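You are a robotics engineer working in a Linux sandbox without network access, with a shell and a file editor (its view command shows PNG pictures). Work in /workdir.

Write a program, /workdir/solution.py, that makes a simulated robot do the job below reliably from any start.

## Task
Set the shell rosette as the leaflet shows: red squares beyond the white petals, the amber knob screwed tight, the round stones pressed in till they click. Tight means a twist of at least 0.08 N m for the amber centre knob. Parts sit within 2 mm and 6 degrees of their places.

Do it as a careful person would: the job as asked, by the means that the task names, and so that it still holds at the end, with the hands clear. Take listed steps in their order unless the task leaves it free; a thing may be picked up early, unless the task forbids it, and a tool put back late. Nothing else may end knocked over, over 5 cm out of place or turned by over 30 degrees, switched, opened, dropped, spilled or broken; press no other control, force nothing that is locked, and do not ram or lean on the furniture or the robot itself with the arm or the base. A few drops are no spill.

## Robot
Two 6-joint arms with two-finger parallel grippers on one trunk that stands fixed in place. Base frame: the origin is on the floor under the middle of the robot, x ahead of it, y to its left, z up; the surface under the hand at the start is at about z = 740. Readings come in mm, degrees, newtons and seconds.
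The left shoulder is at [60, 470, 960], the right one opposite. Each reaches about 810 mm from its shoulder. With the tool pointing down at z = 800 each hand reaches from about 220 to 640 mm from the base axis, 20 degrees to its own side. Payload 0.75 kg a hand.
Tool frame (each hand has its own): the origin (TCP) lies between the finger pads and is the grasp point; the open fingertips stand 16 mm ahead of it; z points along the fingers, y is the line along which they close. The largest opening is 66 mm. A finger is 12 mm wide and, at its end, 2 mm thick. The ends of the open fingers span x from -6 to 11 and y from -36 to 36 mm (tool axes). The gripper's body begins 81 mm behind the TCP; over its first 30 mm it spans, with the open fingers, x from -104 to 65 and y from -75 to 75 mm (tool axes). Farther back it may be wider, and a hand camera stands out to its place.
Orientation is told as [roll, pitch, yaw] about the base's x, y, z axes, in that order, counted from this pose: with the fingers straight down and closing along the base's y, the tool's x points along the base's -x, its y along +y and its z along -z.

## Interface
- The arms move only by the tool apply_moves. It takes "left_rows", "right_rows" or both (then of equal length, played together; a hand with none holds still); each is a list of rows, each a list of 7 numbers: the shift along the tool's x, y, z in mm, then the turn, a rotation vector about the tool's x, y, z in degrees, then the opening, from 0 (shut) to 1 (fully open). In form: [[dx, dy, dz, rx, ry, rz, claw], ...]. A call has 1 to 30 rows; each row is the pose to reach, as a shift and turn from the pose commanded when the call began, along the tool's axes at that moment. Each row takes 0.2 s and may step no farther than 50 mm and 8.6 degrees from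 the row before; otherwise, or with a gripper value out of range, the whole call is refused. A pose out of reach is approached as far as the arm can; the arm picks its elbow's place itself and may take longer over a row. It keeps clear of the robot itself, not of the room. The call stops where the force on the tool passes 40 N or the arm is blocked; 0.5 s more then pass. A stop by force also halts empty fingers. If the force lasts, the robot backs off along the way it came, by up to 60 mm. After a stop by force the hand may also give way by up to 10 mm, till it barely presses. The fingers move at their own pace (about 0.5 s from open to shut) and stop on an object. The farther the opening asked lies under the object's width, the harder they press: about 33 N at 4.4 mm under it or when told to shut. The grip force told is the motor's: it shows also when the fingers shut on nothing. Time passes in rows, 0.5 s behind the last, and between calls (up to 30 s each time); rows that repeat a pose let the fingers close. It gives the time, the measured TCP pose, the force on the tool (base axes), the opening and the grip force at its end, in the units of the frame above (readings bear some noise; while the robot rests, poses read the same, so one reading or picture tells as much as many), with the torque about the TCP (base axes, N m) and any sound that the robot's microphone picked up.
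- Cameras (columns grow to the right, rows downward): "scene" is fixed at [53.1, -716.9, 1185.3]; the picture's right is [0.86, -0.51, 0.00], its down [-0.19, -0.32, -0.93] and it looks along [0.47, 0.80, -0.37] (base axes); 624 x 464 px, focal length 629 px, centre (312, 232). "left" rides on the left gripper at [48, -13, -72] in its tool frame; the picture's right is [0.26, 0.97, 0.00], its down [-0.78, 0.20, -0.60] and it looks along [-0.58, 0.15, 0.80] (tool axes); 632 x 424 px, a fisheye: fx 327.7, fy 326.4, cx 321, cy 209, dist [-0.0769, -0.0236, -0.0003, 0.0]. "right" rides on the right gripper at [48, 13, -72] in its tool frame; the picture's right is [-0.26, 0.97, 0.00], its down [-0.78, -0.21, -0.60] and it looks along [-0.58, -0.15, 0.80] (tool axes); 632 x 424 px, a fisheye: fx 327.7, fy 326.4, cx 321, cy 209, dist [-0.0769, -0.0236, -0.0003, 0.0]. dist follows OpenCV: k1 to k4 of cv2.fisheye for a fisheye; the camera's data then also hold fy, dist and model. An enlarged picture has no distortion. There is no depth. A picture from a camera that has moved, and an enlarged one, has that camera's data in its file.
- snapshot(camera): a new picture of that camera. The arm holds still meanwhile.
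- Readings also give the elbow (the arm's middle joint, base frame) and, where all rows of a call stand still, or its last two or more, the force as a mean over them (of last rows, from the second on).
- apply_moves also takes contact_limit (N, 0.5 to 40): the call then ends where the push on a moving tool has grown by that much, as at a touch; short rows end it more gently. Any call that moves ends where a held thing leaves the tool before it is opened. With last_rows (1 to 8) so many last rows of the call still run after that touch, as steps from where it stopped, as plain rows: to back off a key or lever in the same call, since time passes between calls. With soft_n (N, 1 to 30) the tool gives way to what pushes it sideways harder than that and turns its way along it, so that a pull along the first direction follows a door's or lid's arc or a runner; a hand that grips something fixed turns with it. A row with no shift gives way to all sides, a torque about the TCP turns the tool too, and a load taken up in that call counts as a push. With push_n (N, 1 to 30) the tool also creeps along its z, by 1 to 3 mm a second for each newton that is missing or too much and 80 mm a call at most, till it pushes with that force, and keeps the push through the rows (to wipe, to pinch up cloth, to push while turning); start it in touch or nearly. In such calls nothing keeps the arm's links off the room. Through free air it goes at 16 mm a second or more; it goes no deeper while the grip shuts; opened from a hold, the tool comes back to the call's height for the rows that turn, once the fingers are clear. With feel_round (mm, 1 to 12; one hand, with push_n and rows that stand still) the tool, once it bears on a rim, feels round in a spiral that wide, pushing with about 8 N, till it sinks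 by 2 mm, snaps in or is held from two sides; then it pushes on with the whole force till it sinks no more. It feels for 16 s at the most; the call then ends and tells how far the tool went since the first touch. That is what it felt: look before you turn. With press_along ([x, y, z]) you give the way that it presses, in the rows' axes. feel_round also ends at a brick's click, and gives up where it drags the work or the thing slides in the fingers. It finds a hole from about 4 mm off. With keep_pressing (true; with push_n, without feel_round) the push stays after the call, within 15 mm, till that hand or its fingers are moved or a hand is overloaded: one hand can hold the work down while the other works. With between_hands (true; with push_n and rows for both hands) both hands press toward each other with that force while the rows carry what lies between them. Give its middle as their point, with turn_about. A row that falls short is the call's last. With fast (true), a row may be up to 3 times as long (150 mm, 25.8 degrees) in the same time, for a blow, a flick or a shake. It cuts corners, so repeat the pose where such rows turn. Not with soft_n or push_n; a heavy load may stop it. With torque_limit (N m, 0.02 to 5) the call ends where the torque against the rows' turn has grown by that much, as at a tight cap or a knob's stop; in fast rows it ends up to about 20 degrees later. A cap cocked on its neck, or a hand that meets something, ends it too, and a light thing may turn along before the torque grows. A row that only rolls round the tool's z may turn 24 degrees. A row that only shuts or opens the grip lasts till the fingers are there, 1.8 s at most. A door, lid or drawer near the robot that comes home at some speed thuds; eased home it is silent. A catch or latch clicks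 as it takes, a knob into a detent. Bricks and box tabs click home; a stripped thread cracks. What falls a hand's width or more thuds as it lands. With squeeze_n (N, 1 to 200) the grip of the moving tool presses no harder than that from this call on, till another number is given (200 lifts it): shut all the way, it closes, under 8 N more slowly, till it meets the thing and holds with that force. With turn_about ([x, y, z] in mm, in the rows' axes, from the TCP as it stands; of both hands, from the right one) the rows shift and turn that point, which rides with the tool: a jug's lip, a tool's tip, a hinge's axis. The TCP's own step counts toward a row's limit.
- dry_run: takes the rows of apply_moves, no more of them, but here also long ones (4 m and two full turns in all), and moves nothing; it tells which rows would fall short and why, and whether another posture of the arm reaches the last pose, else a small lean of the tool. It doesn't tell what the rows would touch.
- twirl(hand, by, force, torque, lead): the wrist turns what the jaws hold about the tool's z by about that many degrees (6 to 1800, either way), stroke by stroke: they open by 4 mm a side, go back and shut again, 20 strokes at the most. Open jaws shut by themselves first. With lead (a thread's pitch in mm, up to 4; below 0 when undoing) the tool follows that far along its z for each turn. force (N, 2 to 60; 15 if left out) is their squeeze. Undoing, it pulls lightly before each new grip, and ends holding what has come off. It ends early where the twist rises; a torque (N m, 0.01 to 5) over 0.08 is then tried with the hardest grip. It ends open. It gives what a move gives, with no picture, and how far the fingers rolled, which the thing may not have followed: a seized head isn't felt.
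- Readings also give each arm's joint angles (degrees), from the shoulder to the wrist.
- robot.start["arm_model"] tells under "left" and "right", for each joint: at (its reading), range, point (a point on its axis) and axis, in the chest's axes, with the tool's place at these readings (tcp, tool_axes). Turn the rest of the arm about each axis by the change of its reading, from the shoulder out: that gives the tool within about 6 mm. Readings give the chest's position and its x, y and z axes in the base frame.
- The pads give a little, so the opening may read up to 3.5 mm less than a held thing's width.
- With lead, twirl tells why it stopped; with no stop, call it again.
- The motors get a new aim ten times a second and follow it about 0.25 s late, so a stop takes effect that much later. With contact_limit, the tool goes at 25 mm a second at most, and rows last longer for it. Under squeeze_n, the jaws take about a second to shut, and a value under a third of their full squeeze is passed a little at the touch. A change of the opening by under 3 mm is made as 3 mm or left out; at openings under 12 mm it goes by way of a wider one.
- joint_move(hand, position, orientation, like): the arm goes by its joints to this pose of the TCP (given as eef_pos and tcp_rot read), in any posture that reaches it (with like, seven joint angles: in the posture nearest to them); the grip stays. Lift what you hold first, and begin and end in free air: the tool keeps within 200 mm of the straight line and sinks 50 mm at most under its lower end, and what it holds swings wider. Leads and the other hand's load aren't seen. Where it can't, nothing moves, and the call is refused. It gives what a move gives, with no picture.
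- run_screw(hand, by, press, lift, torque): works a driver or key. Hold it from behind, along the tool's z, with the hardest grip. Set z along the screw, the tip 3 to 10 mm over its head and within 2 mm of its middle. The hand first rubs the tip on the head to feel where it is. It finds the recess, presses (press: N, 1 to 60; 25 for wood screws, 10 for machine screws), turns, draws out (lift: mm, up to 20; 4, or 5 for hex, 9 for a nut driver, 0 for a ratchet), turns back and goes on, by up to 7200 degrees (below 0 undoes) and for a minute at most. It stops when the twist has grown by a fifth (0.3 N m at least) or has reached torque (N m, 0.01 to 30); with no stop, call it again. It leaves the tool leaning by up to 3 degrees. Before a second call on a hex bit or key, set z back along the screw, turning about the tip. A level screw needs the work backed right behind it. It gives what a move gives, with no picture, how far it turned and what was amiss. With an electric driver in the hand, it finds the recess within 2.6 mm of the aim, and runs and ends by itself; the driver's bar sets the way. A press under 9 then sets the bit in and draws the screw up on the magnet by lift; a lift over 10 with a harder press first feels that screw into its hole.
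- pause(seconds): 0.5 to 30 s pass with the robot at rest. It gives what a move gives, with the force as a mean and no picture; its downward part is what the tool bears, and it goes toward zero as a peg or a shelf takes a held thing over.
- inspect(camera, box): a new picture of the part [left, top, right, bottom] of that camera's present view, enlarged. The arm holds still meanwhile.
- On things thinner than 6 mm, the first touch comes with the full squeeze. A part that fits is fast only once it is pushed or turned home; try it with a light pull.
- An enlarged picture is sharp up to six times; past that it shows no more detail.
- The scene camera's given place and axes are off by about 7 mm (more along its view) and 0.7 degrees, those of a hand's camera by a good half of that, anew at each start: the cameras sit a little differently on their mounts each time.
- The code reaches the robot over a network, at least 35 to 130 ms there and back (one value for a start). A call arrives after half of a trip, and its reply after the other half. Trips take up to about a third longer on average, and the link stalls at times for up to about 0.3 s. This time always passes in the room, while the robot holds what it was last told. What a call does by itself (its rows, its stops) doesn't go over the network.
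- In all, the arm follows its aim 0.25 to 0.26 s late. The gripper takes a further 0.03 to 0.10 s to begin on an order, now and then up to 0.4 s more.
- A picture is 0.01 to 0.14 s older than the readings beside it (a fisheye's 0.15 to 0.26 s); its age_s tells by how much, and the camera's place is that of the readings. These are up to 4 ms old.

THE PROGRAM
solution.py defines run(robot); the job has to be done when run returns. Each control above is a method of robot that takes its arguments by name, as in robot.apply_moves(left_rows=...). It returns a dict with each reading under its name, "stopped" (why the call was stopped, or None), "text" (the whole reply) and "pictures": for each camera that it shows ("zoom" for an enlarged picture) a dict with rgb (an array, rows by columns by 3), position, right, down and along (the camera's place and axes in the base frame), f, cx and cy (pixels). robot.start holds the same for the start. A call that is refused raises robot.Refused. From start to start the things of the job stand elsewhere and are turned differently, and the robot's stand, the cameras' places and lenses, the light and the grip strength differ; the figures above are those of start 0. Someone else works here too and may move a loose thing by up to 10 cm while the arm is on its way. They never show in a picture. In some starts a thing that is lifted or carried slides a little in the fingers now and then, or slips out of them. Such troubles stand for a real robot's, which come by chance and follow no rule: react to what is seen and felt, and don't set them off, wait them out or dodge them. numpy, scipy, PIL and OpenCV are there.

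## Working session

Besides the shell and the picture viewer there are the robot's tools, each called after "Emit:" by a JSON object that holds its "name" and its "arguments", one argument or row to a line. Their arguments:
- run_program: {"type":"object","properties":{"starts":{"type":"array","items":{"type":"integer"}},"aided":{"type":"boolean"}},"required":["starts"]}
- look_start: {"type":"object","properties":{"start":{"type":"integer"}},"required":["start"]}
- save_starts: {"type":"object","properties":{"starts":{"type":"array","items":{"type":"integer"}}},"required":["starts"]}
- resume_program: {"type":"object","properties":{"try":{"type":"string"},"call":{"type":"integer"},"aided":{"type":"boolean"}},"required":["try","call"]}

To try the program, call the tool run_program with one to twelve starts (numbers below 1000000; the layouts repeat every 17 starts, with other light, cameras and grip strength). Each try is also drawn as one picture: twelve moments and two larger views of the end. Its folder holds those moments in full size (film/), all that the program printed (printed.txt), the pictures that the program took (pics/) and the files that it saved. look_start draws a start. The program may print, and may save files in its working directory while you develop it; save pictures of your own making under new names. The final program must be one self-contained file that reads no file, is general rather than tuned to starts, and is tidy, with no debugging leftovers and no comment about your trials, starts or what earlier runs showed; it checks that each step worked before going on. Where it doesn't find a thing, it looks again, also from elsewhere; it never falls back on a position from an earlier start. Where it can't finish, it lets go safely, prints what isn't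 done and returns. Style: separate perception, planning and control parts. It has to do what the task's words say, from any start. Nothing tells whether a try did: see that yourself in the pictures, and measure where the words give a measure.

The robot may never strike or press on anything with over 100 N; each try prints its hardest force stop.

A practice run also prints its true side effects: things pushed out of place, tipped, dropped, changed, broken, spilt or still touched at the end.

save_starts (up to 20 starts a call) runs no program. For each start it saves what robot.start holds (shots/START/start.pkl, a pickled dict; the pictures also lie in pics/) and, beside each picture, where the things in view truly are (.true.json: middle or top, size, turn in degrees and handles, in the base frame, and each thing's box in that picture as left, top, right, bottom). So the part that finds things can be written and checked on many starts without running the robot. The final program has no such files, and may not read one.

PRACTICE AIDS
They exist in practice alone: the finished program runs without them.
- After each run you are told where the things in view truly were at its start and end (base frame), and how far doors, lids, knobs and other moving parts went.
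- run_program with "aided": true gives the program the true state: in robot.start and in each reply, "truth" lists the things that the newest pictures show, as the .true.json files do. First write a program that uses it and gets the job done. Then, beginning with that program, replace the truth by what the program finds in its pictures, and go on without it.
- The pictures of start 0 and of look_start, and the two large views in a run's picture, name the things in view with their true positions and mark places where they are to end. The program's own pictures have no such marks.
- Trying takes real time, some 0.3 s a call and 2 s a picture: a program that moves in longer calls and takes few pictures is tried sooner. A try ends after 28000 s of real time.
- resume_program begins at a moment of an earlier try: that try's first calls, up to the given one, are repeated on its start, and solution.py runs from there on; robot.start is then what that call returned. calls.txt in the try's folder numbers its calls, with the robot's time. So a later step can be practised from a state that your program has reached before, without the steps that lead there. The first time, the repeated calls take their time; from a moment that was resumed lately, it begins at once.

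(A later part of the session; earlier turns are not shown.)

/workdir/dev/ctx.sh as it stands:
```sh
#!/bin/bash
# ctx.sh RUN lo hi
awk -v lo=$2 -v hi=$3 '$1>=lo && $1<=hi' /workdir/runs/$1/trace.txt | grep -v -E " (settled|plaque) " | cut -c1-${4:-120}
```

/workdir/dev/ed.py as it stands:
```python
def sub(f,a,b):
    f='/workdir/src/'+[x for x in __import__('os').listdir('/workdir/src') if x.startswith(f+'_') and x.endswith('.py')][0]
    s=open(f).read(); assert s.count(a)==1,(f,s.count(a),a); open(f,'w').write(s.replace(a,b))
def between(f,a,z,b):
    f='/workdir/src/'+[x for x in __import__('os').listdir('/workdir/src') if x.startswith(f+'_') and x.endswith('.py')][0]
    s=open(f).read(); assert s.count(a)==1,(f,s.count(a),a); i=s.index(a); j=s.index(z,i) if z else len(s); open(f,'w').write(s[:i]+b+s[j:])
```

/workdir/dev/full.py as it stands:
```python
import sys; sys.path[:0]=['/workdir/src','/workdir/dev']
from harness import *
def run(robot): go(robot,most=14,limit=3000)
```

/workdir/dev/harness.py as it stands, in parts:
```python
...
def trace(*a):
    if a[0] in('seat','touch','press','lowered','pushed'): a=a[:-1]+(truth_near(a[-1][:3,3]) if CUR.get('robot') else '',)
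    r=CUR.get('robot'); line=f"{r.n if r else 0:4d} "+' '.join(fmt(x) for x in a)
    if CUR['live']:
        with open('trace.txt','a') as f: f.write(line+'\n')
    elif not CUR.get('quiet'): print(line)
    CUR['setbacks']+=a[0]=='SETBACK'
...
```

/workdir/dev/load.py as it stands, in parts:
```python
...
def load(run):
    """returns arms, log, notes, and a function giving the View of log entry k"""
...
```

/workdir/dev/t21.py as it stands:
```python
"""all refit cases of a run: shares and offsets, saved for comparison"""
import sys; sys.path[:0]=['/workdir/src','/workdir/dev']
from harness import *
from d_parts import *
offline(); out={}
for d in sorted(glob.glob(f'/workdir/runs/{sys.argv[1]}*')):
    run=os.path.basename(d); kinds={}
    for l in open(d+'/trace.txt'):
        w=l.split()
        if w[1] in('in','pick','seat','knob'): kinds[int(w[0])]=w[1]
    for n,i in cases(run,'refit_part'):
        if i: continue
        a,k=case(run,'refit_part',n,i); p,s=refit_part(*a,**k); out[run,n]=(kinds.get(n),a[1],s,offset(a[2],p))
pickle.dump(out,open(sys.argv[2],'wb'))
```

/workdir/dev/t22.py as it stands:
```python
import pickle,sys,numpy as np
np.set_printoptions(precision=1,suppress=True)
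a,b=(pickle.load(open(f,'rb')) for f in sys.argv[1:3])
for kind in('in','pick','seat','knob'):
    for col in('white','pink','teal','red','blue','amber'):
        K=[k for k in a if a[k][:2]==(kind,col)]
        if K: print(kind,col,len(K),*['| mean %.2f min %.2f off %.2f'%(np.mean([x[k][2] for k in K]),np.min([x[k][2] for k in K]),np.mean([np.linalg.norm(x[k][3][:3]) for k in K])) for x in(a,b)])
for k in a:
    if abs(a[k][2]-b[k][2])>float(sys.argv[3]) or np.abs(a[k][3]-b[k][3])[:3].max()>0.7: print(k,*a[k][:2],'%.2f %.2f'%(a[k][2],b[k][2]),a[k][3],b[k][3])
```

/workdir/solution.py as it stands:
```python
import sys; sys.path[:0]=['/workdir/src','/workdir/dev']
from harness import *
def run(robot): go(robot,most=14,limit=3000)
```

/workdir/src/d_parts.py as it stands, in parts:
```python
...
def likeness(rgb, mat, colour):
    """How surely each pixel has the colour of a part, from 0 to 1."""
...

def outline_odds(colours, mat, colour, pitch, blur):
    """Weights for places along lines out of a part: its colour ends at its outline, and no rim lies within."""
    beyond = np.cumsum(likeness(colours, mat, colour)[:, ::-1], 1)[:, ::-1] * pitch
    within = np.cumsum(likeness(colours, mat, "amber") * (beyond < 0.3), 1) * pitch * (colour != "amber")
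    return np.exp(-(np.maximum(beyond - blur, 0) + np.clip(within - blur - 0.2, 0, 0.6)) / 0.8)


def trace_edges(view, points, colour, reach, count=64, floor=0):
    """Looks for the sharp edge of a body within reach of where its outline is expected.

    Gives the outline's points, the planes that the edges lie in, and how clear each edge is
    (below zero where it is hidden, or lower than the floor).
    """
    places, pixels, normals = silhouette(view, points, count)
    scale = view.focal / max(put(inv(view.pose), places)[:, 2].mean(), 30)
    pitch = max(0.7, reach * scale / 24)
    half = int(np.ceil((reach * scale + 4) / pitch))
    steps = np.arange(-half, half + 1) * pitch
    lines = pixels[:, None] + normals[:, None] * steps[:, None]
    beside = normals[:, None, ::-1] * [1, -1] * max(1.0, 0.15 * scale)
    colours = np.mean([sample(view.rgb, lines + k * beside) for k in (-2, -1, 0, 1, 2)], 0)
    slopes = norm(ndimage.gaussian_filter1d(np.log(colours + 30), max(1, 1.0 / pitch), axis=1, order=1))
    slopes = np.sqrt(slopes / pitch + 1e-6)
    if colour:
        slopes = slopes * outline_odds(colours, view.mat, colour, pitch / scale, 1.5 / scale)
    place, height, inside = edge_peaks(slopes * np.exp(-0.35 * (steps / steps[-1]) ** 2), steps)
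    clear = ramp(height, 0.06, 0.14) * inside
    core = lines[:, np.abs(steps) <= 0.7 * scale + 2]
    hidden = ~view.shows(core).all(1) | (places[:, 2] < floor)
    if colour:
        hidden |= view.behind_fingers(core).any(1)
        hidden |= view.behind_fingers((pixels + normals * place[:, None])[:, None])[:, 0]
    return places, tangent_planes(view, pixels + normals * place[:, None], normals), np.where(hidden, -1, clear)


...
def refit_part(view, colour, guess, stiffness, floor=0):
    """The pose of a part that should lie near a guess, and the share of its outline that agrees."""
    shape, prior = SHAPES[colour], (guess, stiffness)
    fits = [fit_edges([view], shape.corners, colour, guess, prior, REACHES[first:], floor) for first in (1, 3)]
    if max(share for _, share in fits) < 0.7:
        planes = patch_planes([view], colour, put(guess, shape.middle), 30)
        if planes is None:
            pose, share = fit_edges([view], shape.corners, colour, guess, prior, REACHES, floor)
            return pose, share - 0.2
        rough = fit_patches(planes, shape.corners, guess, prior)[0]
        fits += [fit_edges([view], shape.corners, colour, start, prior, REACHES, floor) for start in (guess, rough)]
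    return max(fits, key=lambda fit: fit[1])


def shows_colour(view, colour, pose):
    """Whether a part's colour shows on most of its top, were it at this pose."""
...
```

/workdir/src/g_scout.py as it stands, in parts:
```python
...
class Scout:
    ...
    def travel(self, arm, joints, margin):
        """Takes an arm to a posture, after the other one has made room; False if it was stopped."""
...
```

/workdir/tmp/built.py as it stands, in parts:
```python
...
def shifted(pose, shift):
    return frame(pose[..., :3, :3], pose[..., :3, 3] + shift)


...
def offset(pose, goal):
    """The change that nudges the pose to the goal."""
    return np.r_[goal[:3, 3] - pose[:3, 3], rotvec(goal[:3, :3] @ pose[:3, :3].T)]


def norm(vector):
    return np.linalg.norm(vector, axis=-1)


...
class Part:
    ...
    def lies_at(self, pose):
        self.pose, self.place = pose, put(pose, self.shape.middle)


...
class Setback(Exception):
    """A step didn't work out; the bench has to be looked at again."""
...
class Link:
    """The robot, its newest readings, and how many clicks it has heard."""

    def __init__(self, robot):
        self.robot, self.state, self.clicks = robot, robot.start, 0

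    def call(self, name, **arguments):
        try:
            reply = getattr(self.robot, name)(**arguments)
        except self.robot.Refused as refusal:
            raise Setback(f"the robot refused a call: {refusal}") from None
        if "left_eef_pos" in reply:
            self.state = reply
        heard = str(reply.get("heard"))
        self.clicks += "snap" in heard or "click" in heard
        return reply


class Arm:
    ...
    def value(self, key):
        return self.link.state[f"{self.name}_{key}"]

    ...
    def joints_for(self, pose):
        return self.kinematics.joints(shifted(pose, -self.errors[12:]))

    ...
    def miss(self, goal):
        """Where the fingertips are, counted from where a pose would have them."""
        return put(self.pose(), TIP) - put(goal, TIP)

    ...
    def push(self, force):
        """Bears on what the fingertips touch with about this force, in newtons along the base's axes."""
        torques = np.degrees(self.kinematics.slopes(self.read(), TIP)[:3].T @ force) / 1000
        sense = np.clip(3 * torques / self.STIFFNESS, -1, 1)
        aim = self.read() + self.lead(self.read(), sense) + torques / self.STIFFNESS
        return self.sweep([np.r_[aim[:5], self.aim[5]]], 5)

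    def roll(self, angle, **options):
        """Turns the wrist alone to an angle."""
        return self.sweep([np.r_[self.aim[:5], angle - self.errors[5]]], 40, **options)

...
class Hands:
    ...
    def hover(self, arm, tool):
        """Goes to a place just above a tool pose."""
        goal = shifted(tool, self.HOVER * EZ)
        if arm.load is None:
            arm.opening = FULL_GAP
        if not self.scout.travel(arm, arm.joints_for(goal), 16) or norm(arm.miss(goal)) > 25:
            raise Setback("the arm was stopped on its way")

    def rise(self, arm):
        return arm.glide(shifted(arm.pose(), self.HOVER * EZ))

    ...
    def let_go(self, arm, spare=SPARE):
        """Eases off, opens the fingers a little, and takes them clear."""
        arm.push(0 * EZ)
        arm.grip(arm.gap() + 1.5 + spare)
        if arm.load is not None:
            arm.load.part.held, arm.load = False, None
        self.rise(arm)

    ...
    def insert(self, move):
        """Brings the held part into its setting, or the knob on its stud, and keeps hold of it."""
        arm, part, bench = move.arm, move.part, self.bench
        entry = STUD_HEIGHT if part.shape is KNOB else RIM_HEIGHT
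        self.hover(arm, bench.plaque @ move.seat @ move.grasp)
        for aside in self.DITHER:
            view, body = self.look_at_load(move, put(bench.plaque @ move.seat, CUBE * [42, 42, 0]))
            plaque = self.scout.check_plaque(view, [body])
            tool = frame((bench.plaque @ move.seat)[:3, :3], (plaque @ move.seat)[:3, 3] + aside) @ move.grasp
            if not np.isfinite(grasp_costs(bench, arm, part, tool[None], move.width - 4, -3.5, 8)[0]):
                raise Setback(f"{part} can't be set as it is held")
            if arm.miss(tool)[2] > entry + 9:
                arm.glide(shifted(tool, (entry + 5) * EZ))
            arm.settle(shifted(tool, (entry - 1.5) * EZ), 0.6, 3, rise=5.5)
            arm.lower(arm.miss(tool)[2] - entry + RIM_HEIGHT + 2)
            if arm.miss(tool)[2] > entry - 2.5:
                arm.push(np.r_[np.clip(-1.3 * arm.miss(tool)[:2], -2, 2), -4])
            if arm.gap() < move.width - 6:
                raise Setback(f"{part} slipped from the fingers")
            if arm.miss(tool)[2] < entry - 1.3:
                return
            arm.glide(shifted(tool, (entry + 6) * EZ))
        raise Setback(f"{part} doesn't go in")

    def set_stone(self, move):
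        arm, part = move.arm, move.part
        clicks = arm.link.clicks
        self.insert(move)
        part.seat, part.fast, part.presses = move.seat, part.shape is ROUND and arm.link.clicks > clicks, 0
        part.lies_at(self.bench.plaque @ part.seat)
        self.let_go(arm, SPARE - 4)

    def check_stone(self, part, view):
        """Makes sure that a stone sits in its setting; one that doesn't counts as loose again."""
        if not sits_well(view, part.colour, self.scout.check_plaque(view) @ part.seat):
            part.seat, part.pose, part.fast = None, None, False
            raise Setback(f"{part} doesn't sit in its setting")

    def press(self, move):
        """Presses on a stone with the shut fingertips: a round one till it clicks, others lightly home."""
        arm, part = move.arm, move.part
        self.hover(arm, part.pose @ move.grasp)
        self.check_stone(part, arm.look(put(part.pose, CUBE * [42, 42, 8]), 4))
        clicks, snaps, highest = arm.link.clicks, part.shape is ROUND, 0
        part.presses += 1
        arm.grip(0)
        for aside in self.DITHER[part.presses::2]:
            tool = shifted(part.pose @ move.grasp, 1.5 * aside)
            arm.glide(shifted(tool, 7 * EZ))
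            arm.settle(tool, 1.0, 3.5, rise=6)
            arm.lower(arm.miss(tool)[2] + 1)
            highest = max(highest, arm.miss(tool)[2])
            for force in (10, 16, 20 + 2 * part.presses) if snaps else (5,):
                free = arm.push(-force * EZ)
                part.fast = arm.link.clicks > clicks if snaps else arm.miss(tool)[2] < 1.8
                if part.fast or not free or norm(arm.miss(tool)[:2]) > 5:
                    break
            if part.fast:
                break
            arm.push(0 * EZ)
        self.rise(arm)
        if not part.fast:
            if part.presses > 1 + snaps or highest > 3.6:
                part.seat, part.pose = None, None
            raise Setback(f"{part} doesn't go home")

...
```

View /workdir/tmp/a.png

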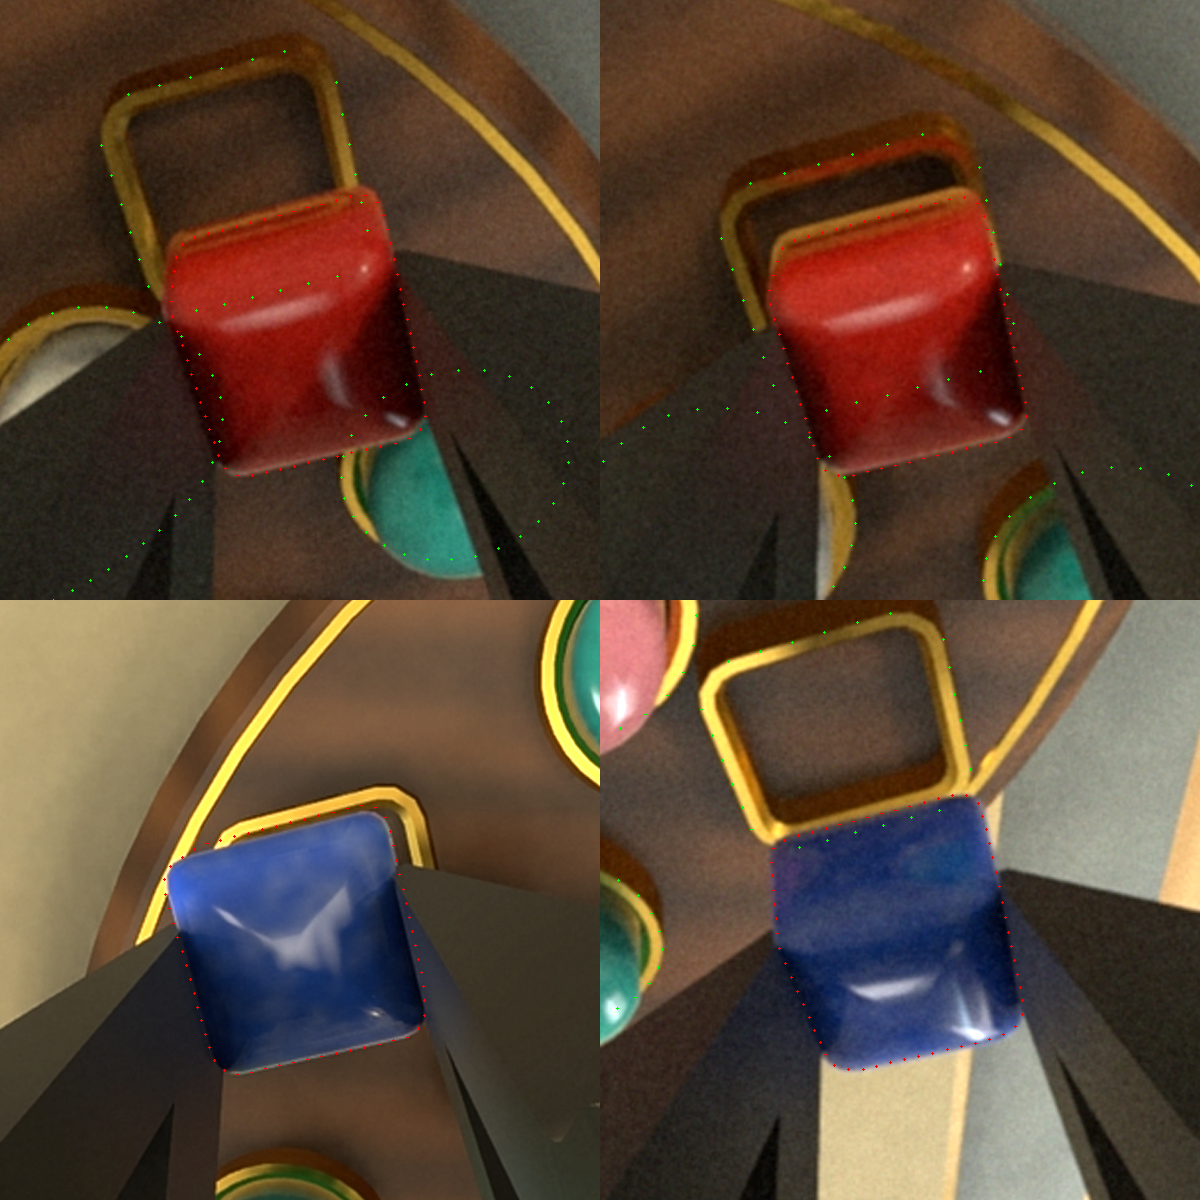

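```bash
cd /workdir; cat > /tmp/e.py <<'EOF'
import sys; sys.path.insert(0,'/workdir/dev')
from ed import *
between('d','def outline_odds','def trace_edges','''def outline_odds(colours, mat, colour, pitch, blur, rimmed):
    """Weights for places along lines out of a part: its colour ends at its outline, and no rim lies within."""
    beyond = np.cumsum(likeness(colours, mat, colour)[:, ::-1], 1)[:, ::-1] * pitch
    within = np.cumsum(likeness(colours, mat, "amber") * (beyond < 0.3), 1) * pitch * rimmed
    return np.exp(-(np.maximum(beyond - blur, 0) + np.clip(within - blur - 0.2, 0, 0.6)) / 0.8)


''')
sub('d','pitch / scale, 1.5 / scale)','pitch / scale, 1.5 / scale, floor > 0 and colour != "amber")')
sub('d','''    return max(fits, key=lambda fit: fit[1])


def shows''','''    return max(fits, key=lambda fit: fit[1] - 0.04 * norm(offset(guess, fit[0])[:3]))


def shows''')
EOF
python3 /tmp/e.py; python3 dev/t21.py 028 tmp/refit1.pkl;  python3 dev/t22.py tmp/refit0.pkl tmp/refit1.pkl 0.2 | grep  "^in\|) in"; python3 - <<'EOF'
import pickle,numpy as np
np.set_printoptions(precision=1,suppress=True)
b=pickle.load(open('/workdir/tmp/refit1.pkl','rb'))
for k,v in b.items():
    if v[0]=='in' and (v[2]<0.6 or np.linalg.norm(v[3][:3])>2.2): print(k,v[1],round(v[2],2),v[3])
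EOF
```

```text
in white 36 | mean 0.84 min 0.40 off 0.96 | mean 0.84 min 0.40 off 0.95
in pink 50 | mean 0.84 min 0.57 off 0.89 | mean 0.84 min 0.57 off 0.89
in teal 75 | mean 0.86 min 0.61 off 0.88 | mean 0.87 min 0.62 off 0.86
in red 35 | mean 0.85 min 0.57 off 1.04 | mean 0.85 min 0.58 off 1.04
in blue 61 | mean 0.80 min 0.33 off 1.62 | mean 0.86 min 0.46 off 1.23
in amber 27 | mean 0.67 min 0.48 off 0.69 | mean 0.68 min 0.49 off 0.69
('028_start10', 551) in teal 0.61 0.74 [ 0.9 -0.   2.  -1.4 -5.  -0. ] [-0.   0.1  1.  -0.2 -0.6  0. ]
('028_start10', 805) in blue 0.50 0.81 [ 2.6  0.2  4.7  1.9 -8.2  0.1] [ 0.2 -0.1  0.2 -0.1  0.7 -0. ]
('028_start10', 852) in blue 0.35 0.94 [-0.2  0.1  3.1  0.6 -2.7 -0. ] [-1.  -0.4  1.   0.1 -0.2 -0.1]
('028_start10', 874) in blue 0.54 0.80 [ 2.3  0.2  4.3  1.7 -7.6  0. ] [ 0.3 -0.1  0.5  0.1 -0.5 -0.1]
('028_start10', 901) in blue 0.64 0.70 [ 1.5  0.2  2.9  1.4 -5.9  0. ] [ 0.3  0.   0.7  0.2 -1.   0. ]
('028_start10', 923) in blue 0.45 0.95 [ 0.4 -0.3  1.6  1.  -4.2  0. ] [-0.5 -0.2  0.5  0.2 -0.6 -0. ]
('028_start10', 945) in blue 0.61 0.87 [ 1.7  0.1  3.8  1.4 -6.2 -0. ] [ 0.1 -0.1  0.5  0.2 -0.7  0. ]
('028_start10', 969) in blue 0.59 0.88 [ 1.7  0.2  3.5  1.6 -7.  -0. ] [ 0.2 -0.1  1.   0.3 -1.2 -0. ]
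('028_start10', 973) in blue 0.45 0.46 [ 0.2  0.5 -2.8  2.1 -1.5 -0. ] [-0.1  0.1 -1.6  1.1 -0.8 -0. ]
('028_start10', 992) in blue 0.47 0.96 [ 0.  -0.2  0.7  0.4 -1.6  0. ] [-0.3 -0.2  0.4  0.1 -0.6  0. ]
('028_start15', 830) in blue 0.48 0.93 [-1.1  0.   0.5  1.3 -4.9  0. ] [ 1.   0.2 -0.5 -0.1  0.2  0. ]
('028_start7', 866) in blue 0.33 0.65 [ 1.3 -0.1  3.1  2.1 -6.6 -0.1] [ 0.3 -0.   1.7  1.2 -3.9 -0. ]
('028_start10', 809) blue 0.74 [ 0.8  1.  -4.4  0.8 -0.6 -0. ]
('028_start10', 833) blue 0.93 [ 1.2  1.1 -2.5  4.3 -3.   0. ]
('028_start10', 878) blue 0.84 [ 1.6  2.2 -3.9  7.5 -5.3  0. ]
('028_start10', 905) blue 0.95 [ 1.1  1.4 -2.4  5.6 -3.9 -0. ]
('028_start10', 949) blue 0.92 [ 1.3  1.8 -3.4  6.1 -4.3  0. ]
('028_start10', 973) blue 0.46 [-0.1  0.1 -1.6  1.1 -0.8 -0. ]
('028_start13', 340) white 0.4 [-0.3 -0.4  0.3  3.6  2.3 -0.2]
('028_start13', 453) pink 0.86 [ 0.9 -1.9 -0.8  0.9  0.5  0. ]
('028_start16', 445) white 0.58 [ 0.2  0.1  0.8  1.1 -0.7 -0. ]
('028_start16', 494) white 0.4 [ 1.7 -0.1  2.4  0.5  0.8 -0.1]
('028_start16', 631) pink 0.57 [ 0.3  0.7  0.3 -0.6  0.3 -0. ]
('028_start2', 172) amber 0.49 [ 0.5 -0.2 -0.6 -0.8 -1.4 -0. ]
('028_start2', 850) red 0.94 [ 1.5  1.3  1.2  0.3 -0.4  0. ]
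('028_start3', 349) white 0.56 [-1.4  1.1  1.9  1.   1.6 -0.3]
('028_start3', 792) red 0.58 [ 0.1  0.6  0.6 -0.3  0.1  0. ]
('028_start3', 910) blue 0.47 [ 0.1 -0.6  1.8  3.5  0.8 -0. ]
('028_start5', 325) white 0.91 [ 2.8 -0.  -0.   0.   0.7  0.1]
('028_start5', 382) pink 0.83 [ 4.1  6.4 -0.2 -2.   1.2  0.1]
('028_start7', 729) red 0.92 [ 1.   0.4 -2.5  1.2 -3.6  0. ]
```

```bash
cd /workdir; dev/ctx.sh 028_start16 196 212 150; echo; dev/ctx.sh 028_start16 412 424 150; echo; dev/ctx.sh 028_start2 458 473 150; echo; dev/ctx.sh 028_start11 268 290; echo;  dev/ctx.sh 028_start11 768 792; echo; dev/ctx.sh 028_start13 520 548; echo; dev/ctx.sh 028_start13 752 775
```

```text
 197 ==== amber [454.7 -127.1 763.5] 2 1
 199 measure amber 1 0.67 0.23 [449.6 -114.4 764.1] [1.0 -0.0 0.0] 0.00
 199 plan left False tilt 40.00 40.00
 203 pick refit [-0.4 1.3 -1.3 0.0 0.0 1.2] 0.61
 206 shut 26.60 27.80 [0.0 -0.5 -1.0]
 208 !! None stopped in row 6 (left hand): the held thing left the tool; the commanded pose is now the 
 208 SETBACK the arm was stopped on its way
 208 sync False [0.0 -1.8 -0.4 0.0 -0.2 -0.0]

 412 measure white 1 0.66 0.06 [589.6 190.8 758.2] [-0.3 0.9 0.2] 22.84
 414 measure white 2 0.76 0.16 [586.1 194.3 751.8] [-0.0 0.0 1.0] 0.03
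 414 plan left True tilt 10.02 10.00
 416 pick refit [-0.9 -0.6 0.6 -0.0 0.0 0.1] 0.94
 420 shut 20.50 22.40 [0.4 0.5 -0.0]
 422 !! None stopped in row 4 (left hand): the held thing left the tool; the commanded pose is now the 
 422 SETBACK the arm was stopped on its way
 422 sync False [-0.0 -1.7 -0.4 -0.0 -0.1 -0.0]

 460 ==== pink [573.4 281.9 757.1] 1 1
 462 measure pink 1 0.85 0.09 [573.7 281.7 750.7] [-0.0 -0.0 1.0] 0.01
 464 measure pink 2 0.89 0.16 [574.1 282.7 750.6] [0.0 -0.0 1.0] 0.01
 464 plan left True tilt 10.01 10.00
 466 pick refit [-0.1 0.1 0.3 0.0 0.0 0.0] 0.90
 469 shut 20.60 22.40 [1.6 -0.2 -1.1]
 471 !! None stopped in row 5 (left hand): the held thing left the tool; the commanded pose is now the 
 471 SETBACK the arm was stopped on its way
 471 sync False [-0.1 -1.8 -0.3 0.1 -0.2 -0.1]

 270 ==== white [385.1 349.8 757.7] 0 3
 272 measure white 1 0.85 0.09 [382.0 347.8 750.7] [-0.0 0.0 1.0] 0.01
 275 measure white 2 0.88 0.14 [381.7 347.8 750.9] [0.0 -0.0 1.0] 0.04
 275 plan left True tilt 0.04 0.00
 278 pick refit [0.4 -0.7 0.1 0.0 -0.0 -1.0] -0.09
 278 SETBACK the white petal doesn't lie as it was seen
 280 ==== white [486.1 407.3 757.7] 0 3
 282 measure white 1 0.83 0.06 [484.0 407.2 750.9] [-0.0 0.0 1.0] 0.03
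 284 measure white 2 0.86 0.13 [483.6 407.3 751.1] [0.0 0.0 1.0] 0.03
 284 plan left True tilt 0.03 0.00
 286 pick refit [-0.0 -0.3 0.8 -0.0 -0.0 -0.0] 0.91
 289 shut 20.70 22.40 [0.7 0.2 0.5]

 768 ==== blue [520.9 -64.8 757.7] 0 3
 773 measure blue 1 0.94 0.33 [519.5 -64.0 749.9] [-0.0 0.0 1.0] 0.00
 773 ==== blue [519.5 -64.0 756.6] 1 3
 775 measure blue 1 0.83 0.29 [519.3 -63.7 750.0] [0.0 -0.0 1.0] 0.00
 775 plan right False tilt 15.00 15.00
 777 pick refit [-0.5 -0.4 -0.4 0.0 0.0 0.2] 0.69
 780 shut 16.80 23.00 [-0.3 0.2 -0.3]
 780 SETBACK the fingers didn't close as they should
 785 ==== blue [292.2 -100.8 756.5] 1 3
 787 measure blue 1 0.95 0.42 [291.9 -102.1 749.8] [0.0 -0.0 1.0] 0.01
 787 plan right True tilt 0.01 0.00
 789 pick refit [0.4 0.9 0.2 0.0 0.0 0.3] 0.90

 523 pick refit [0.2 -3.0 0.7 -0.0 0.0 0.0] 0.96
 526 shut 19.30 20.90 [0.2 -1.1 0.7]
 529 in hand [0.2 -0.2 -0.7 0.0 0.1 -0.0] 0.93
 534 lowered [0.6 -0.3 3.5] 7.80 
 535 pushed [0.5 -0.1 3.3] 12.60 
 538 ==== press left 0.00
 540 seat teal [-1.8 1.0 -1.6 -1.3 -0.9 -0.1] 0.76 
 540 SETBACK the teal round stone doesn't sit in its setting
 542 ==== teal [429.2 134.3 776.7] 1 5
 544 measure teal 1 0.83 0.26 [410.0 149.1 770.0] [0.0 0.0 1.0] 0.00
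 544 plan left True tilt 0.00 0.00
 546 pick refit [-0.1 -0.5 0.2 -0.0 0.0 0.2] 0.98

 754 touch [0.3 0.7 2.2] 5.40 TRUE z 777 tilt 0
 755 press 5 [0.3 0.6 2.0] 13.20 TRUE z 777 tilt 0
 759 touch [-0.1 0.9 2.3] 5.10 TRUE z 777 tilt 0
 760 press 5 [-0.2 0.7 2.1] 11.60 TRUE z 777 tilt 0
 762 SETBACK the red square doesn't go home
 764 ==== press left 0.00
 769 seat red [-0.3 -0.6 0.4 1.2 0.1 0.4] 0.74 TRUE z 777 tilt 0
 773 touch [1.2 -0.8 0.8] 6.30 TRUE z 777 tilt 0
 774 press 5 [1.2 -0.6 0.7] 10.30 TRUE z 777 tilt 0
 775 ==== red [572.4 -223.2 757.7] 0 1
```

```bash
cd /workdir; cat > /tmp/e.py <<'EOF'
import sys; sys.path.insert(0,'/workdir/dev')
from ed import *
sub('f','''        self.clicks += "snap" in heard or "click" in heard
''','''        self.clicks += ("snap" in heard or "click" in heard) - ("pop" in heard)
''')
sub('f','''"""The robot, its newest readings, and how many clicks it has heard."""''','''"""The robot, its newest readings, and how many stones it has heard click in and not pop out."""''')
sub('f','''    def roll(self''','''    def bear_down(self, goal, force):
        """Pushes down, and a little sideways toward a goal."""
        return self.push(np.r_[np.clip(-1.3 * self.miss(goal)[:2], -1 - force / 4, 1 + force / 4), -force])

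    def roll(self''')
sub('h','''                arm.push(np.r_[np.clip(-1.3 * arm.miss(tool)[:2], -2, 2), -4])
''','''                arm.bear_down(tool, 4)
''')
sub('h','''            if arm.miss(tool)[2] < entry - 1.3:
                return
''','''            if arm.miss(tool)[2] < entry - 1.3:
                return tool
''')
sub('h','''"""Brings the held part into its setting, or the knob on its stud, and keeps hold of it."""''','''"""Brings the held part into its setting, or the knob on its stud; gives the tool's pose with it home."""''')
between('h','    def set_stone','    def check_stone','''    def set_stone(self, move):
        """Sets the held stone; a round one is pushed in while the fingers still keep it straight."""
        arm, part = move.arm, move.part
        clicks, snaps = arm.link.clicks, part.shape is ROUND
        tool = self.insert(move)
        for force in (8, 13) * snaps:
            if arm.link.clicks == clicks:
                arm.bear_down(tool, force)
                trace("held press", force, arm.miss(tool), arm.value("ft_force")[2])
        part.seat, part.presses = move.seat, 0
        part.lies_at(self.bench.plaque @ part.seat)
        self.let_go(arm, SPARE - 4)
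        part.fast = snaps and arm.link.clicks > clicks

''')
between('h','            for force in (10, 16, 20 + 2','        if not part.fast:\n            if part.presses','''            for force in (10, 16, 21) if snaps else (5,):
                free = arm.bear_down(tool, force)
                trace("press", force, arm.miss(tool), arm.value("ft_force")[2], tool)
                home = arm.link.clicks > clicks if snaps else arm.miss(tool)[2] < 1.8
                if home or not free or norm(arm.miss(tool)[:2]) > 5:
                    break
            arm.push(0 * EZ)
            if home:
                break
        self.rise(arm)
        part.fast = arm.link.clicks > clicks if snaps else home
''')
sub('h','''shifted(part.pose @ move.grasp, 1.5 * aside)''','''shifted(part.pose @ move.grasp, 2 * aside)''')
sub('h','''        if not self.scout.travel(arm, arm.joints_for(goal), 16) or norm(arm.miss(goal)) > 25:
            raise Setback("the arm was stopped on its way")''','''        if not self.scout.travel(arm, arm.joints_for(goal), 16) or norm(arm.miss(goal)) > 25:
            raise Setback("the arm was stopped on its way" + " or lost its load" * (arm.load is not None))''')
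EOF
python3 /tmp/e.py; cp dev/full.py solution.py; grep -h '!!' runs/028*/trace.txt runs/026*/trace.txt | awk '{$1="";print}' | cut -c1-70 | sed 's/[0-9]\+/N/g' | sort | uniq -c | sort -rn | head -20; df -h /workdir | tail -1; du -sh runs
```

```text
     99  !! snap
     14  !! None stopped in row N (left hand): the torque grew by the amount 
      9  !! None stopped in row N (left hand): the held thing left the tool; t
      4  !! None stopped in row N (right hand): the force on the tool passed i
      4  !! None stopped in row N (left hand): the force on the tool passed it
      3  !! None stopped in row N (left hand): the held thing left the tool; 
      2  !! None stopped in row N (left hand): the torque grew by the amount a
      1  !! pop
      1  !! None stopped in row N (right hand): the torque grew by the amount
/dev/vda        252G  7.3G   74G   9% /
5.8G	runs
```

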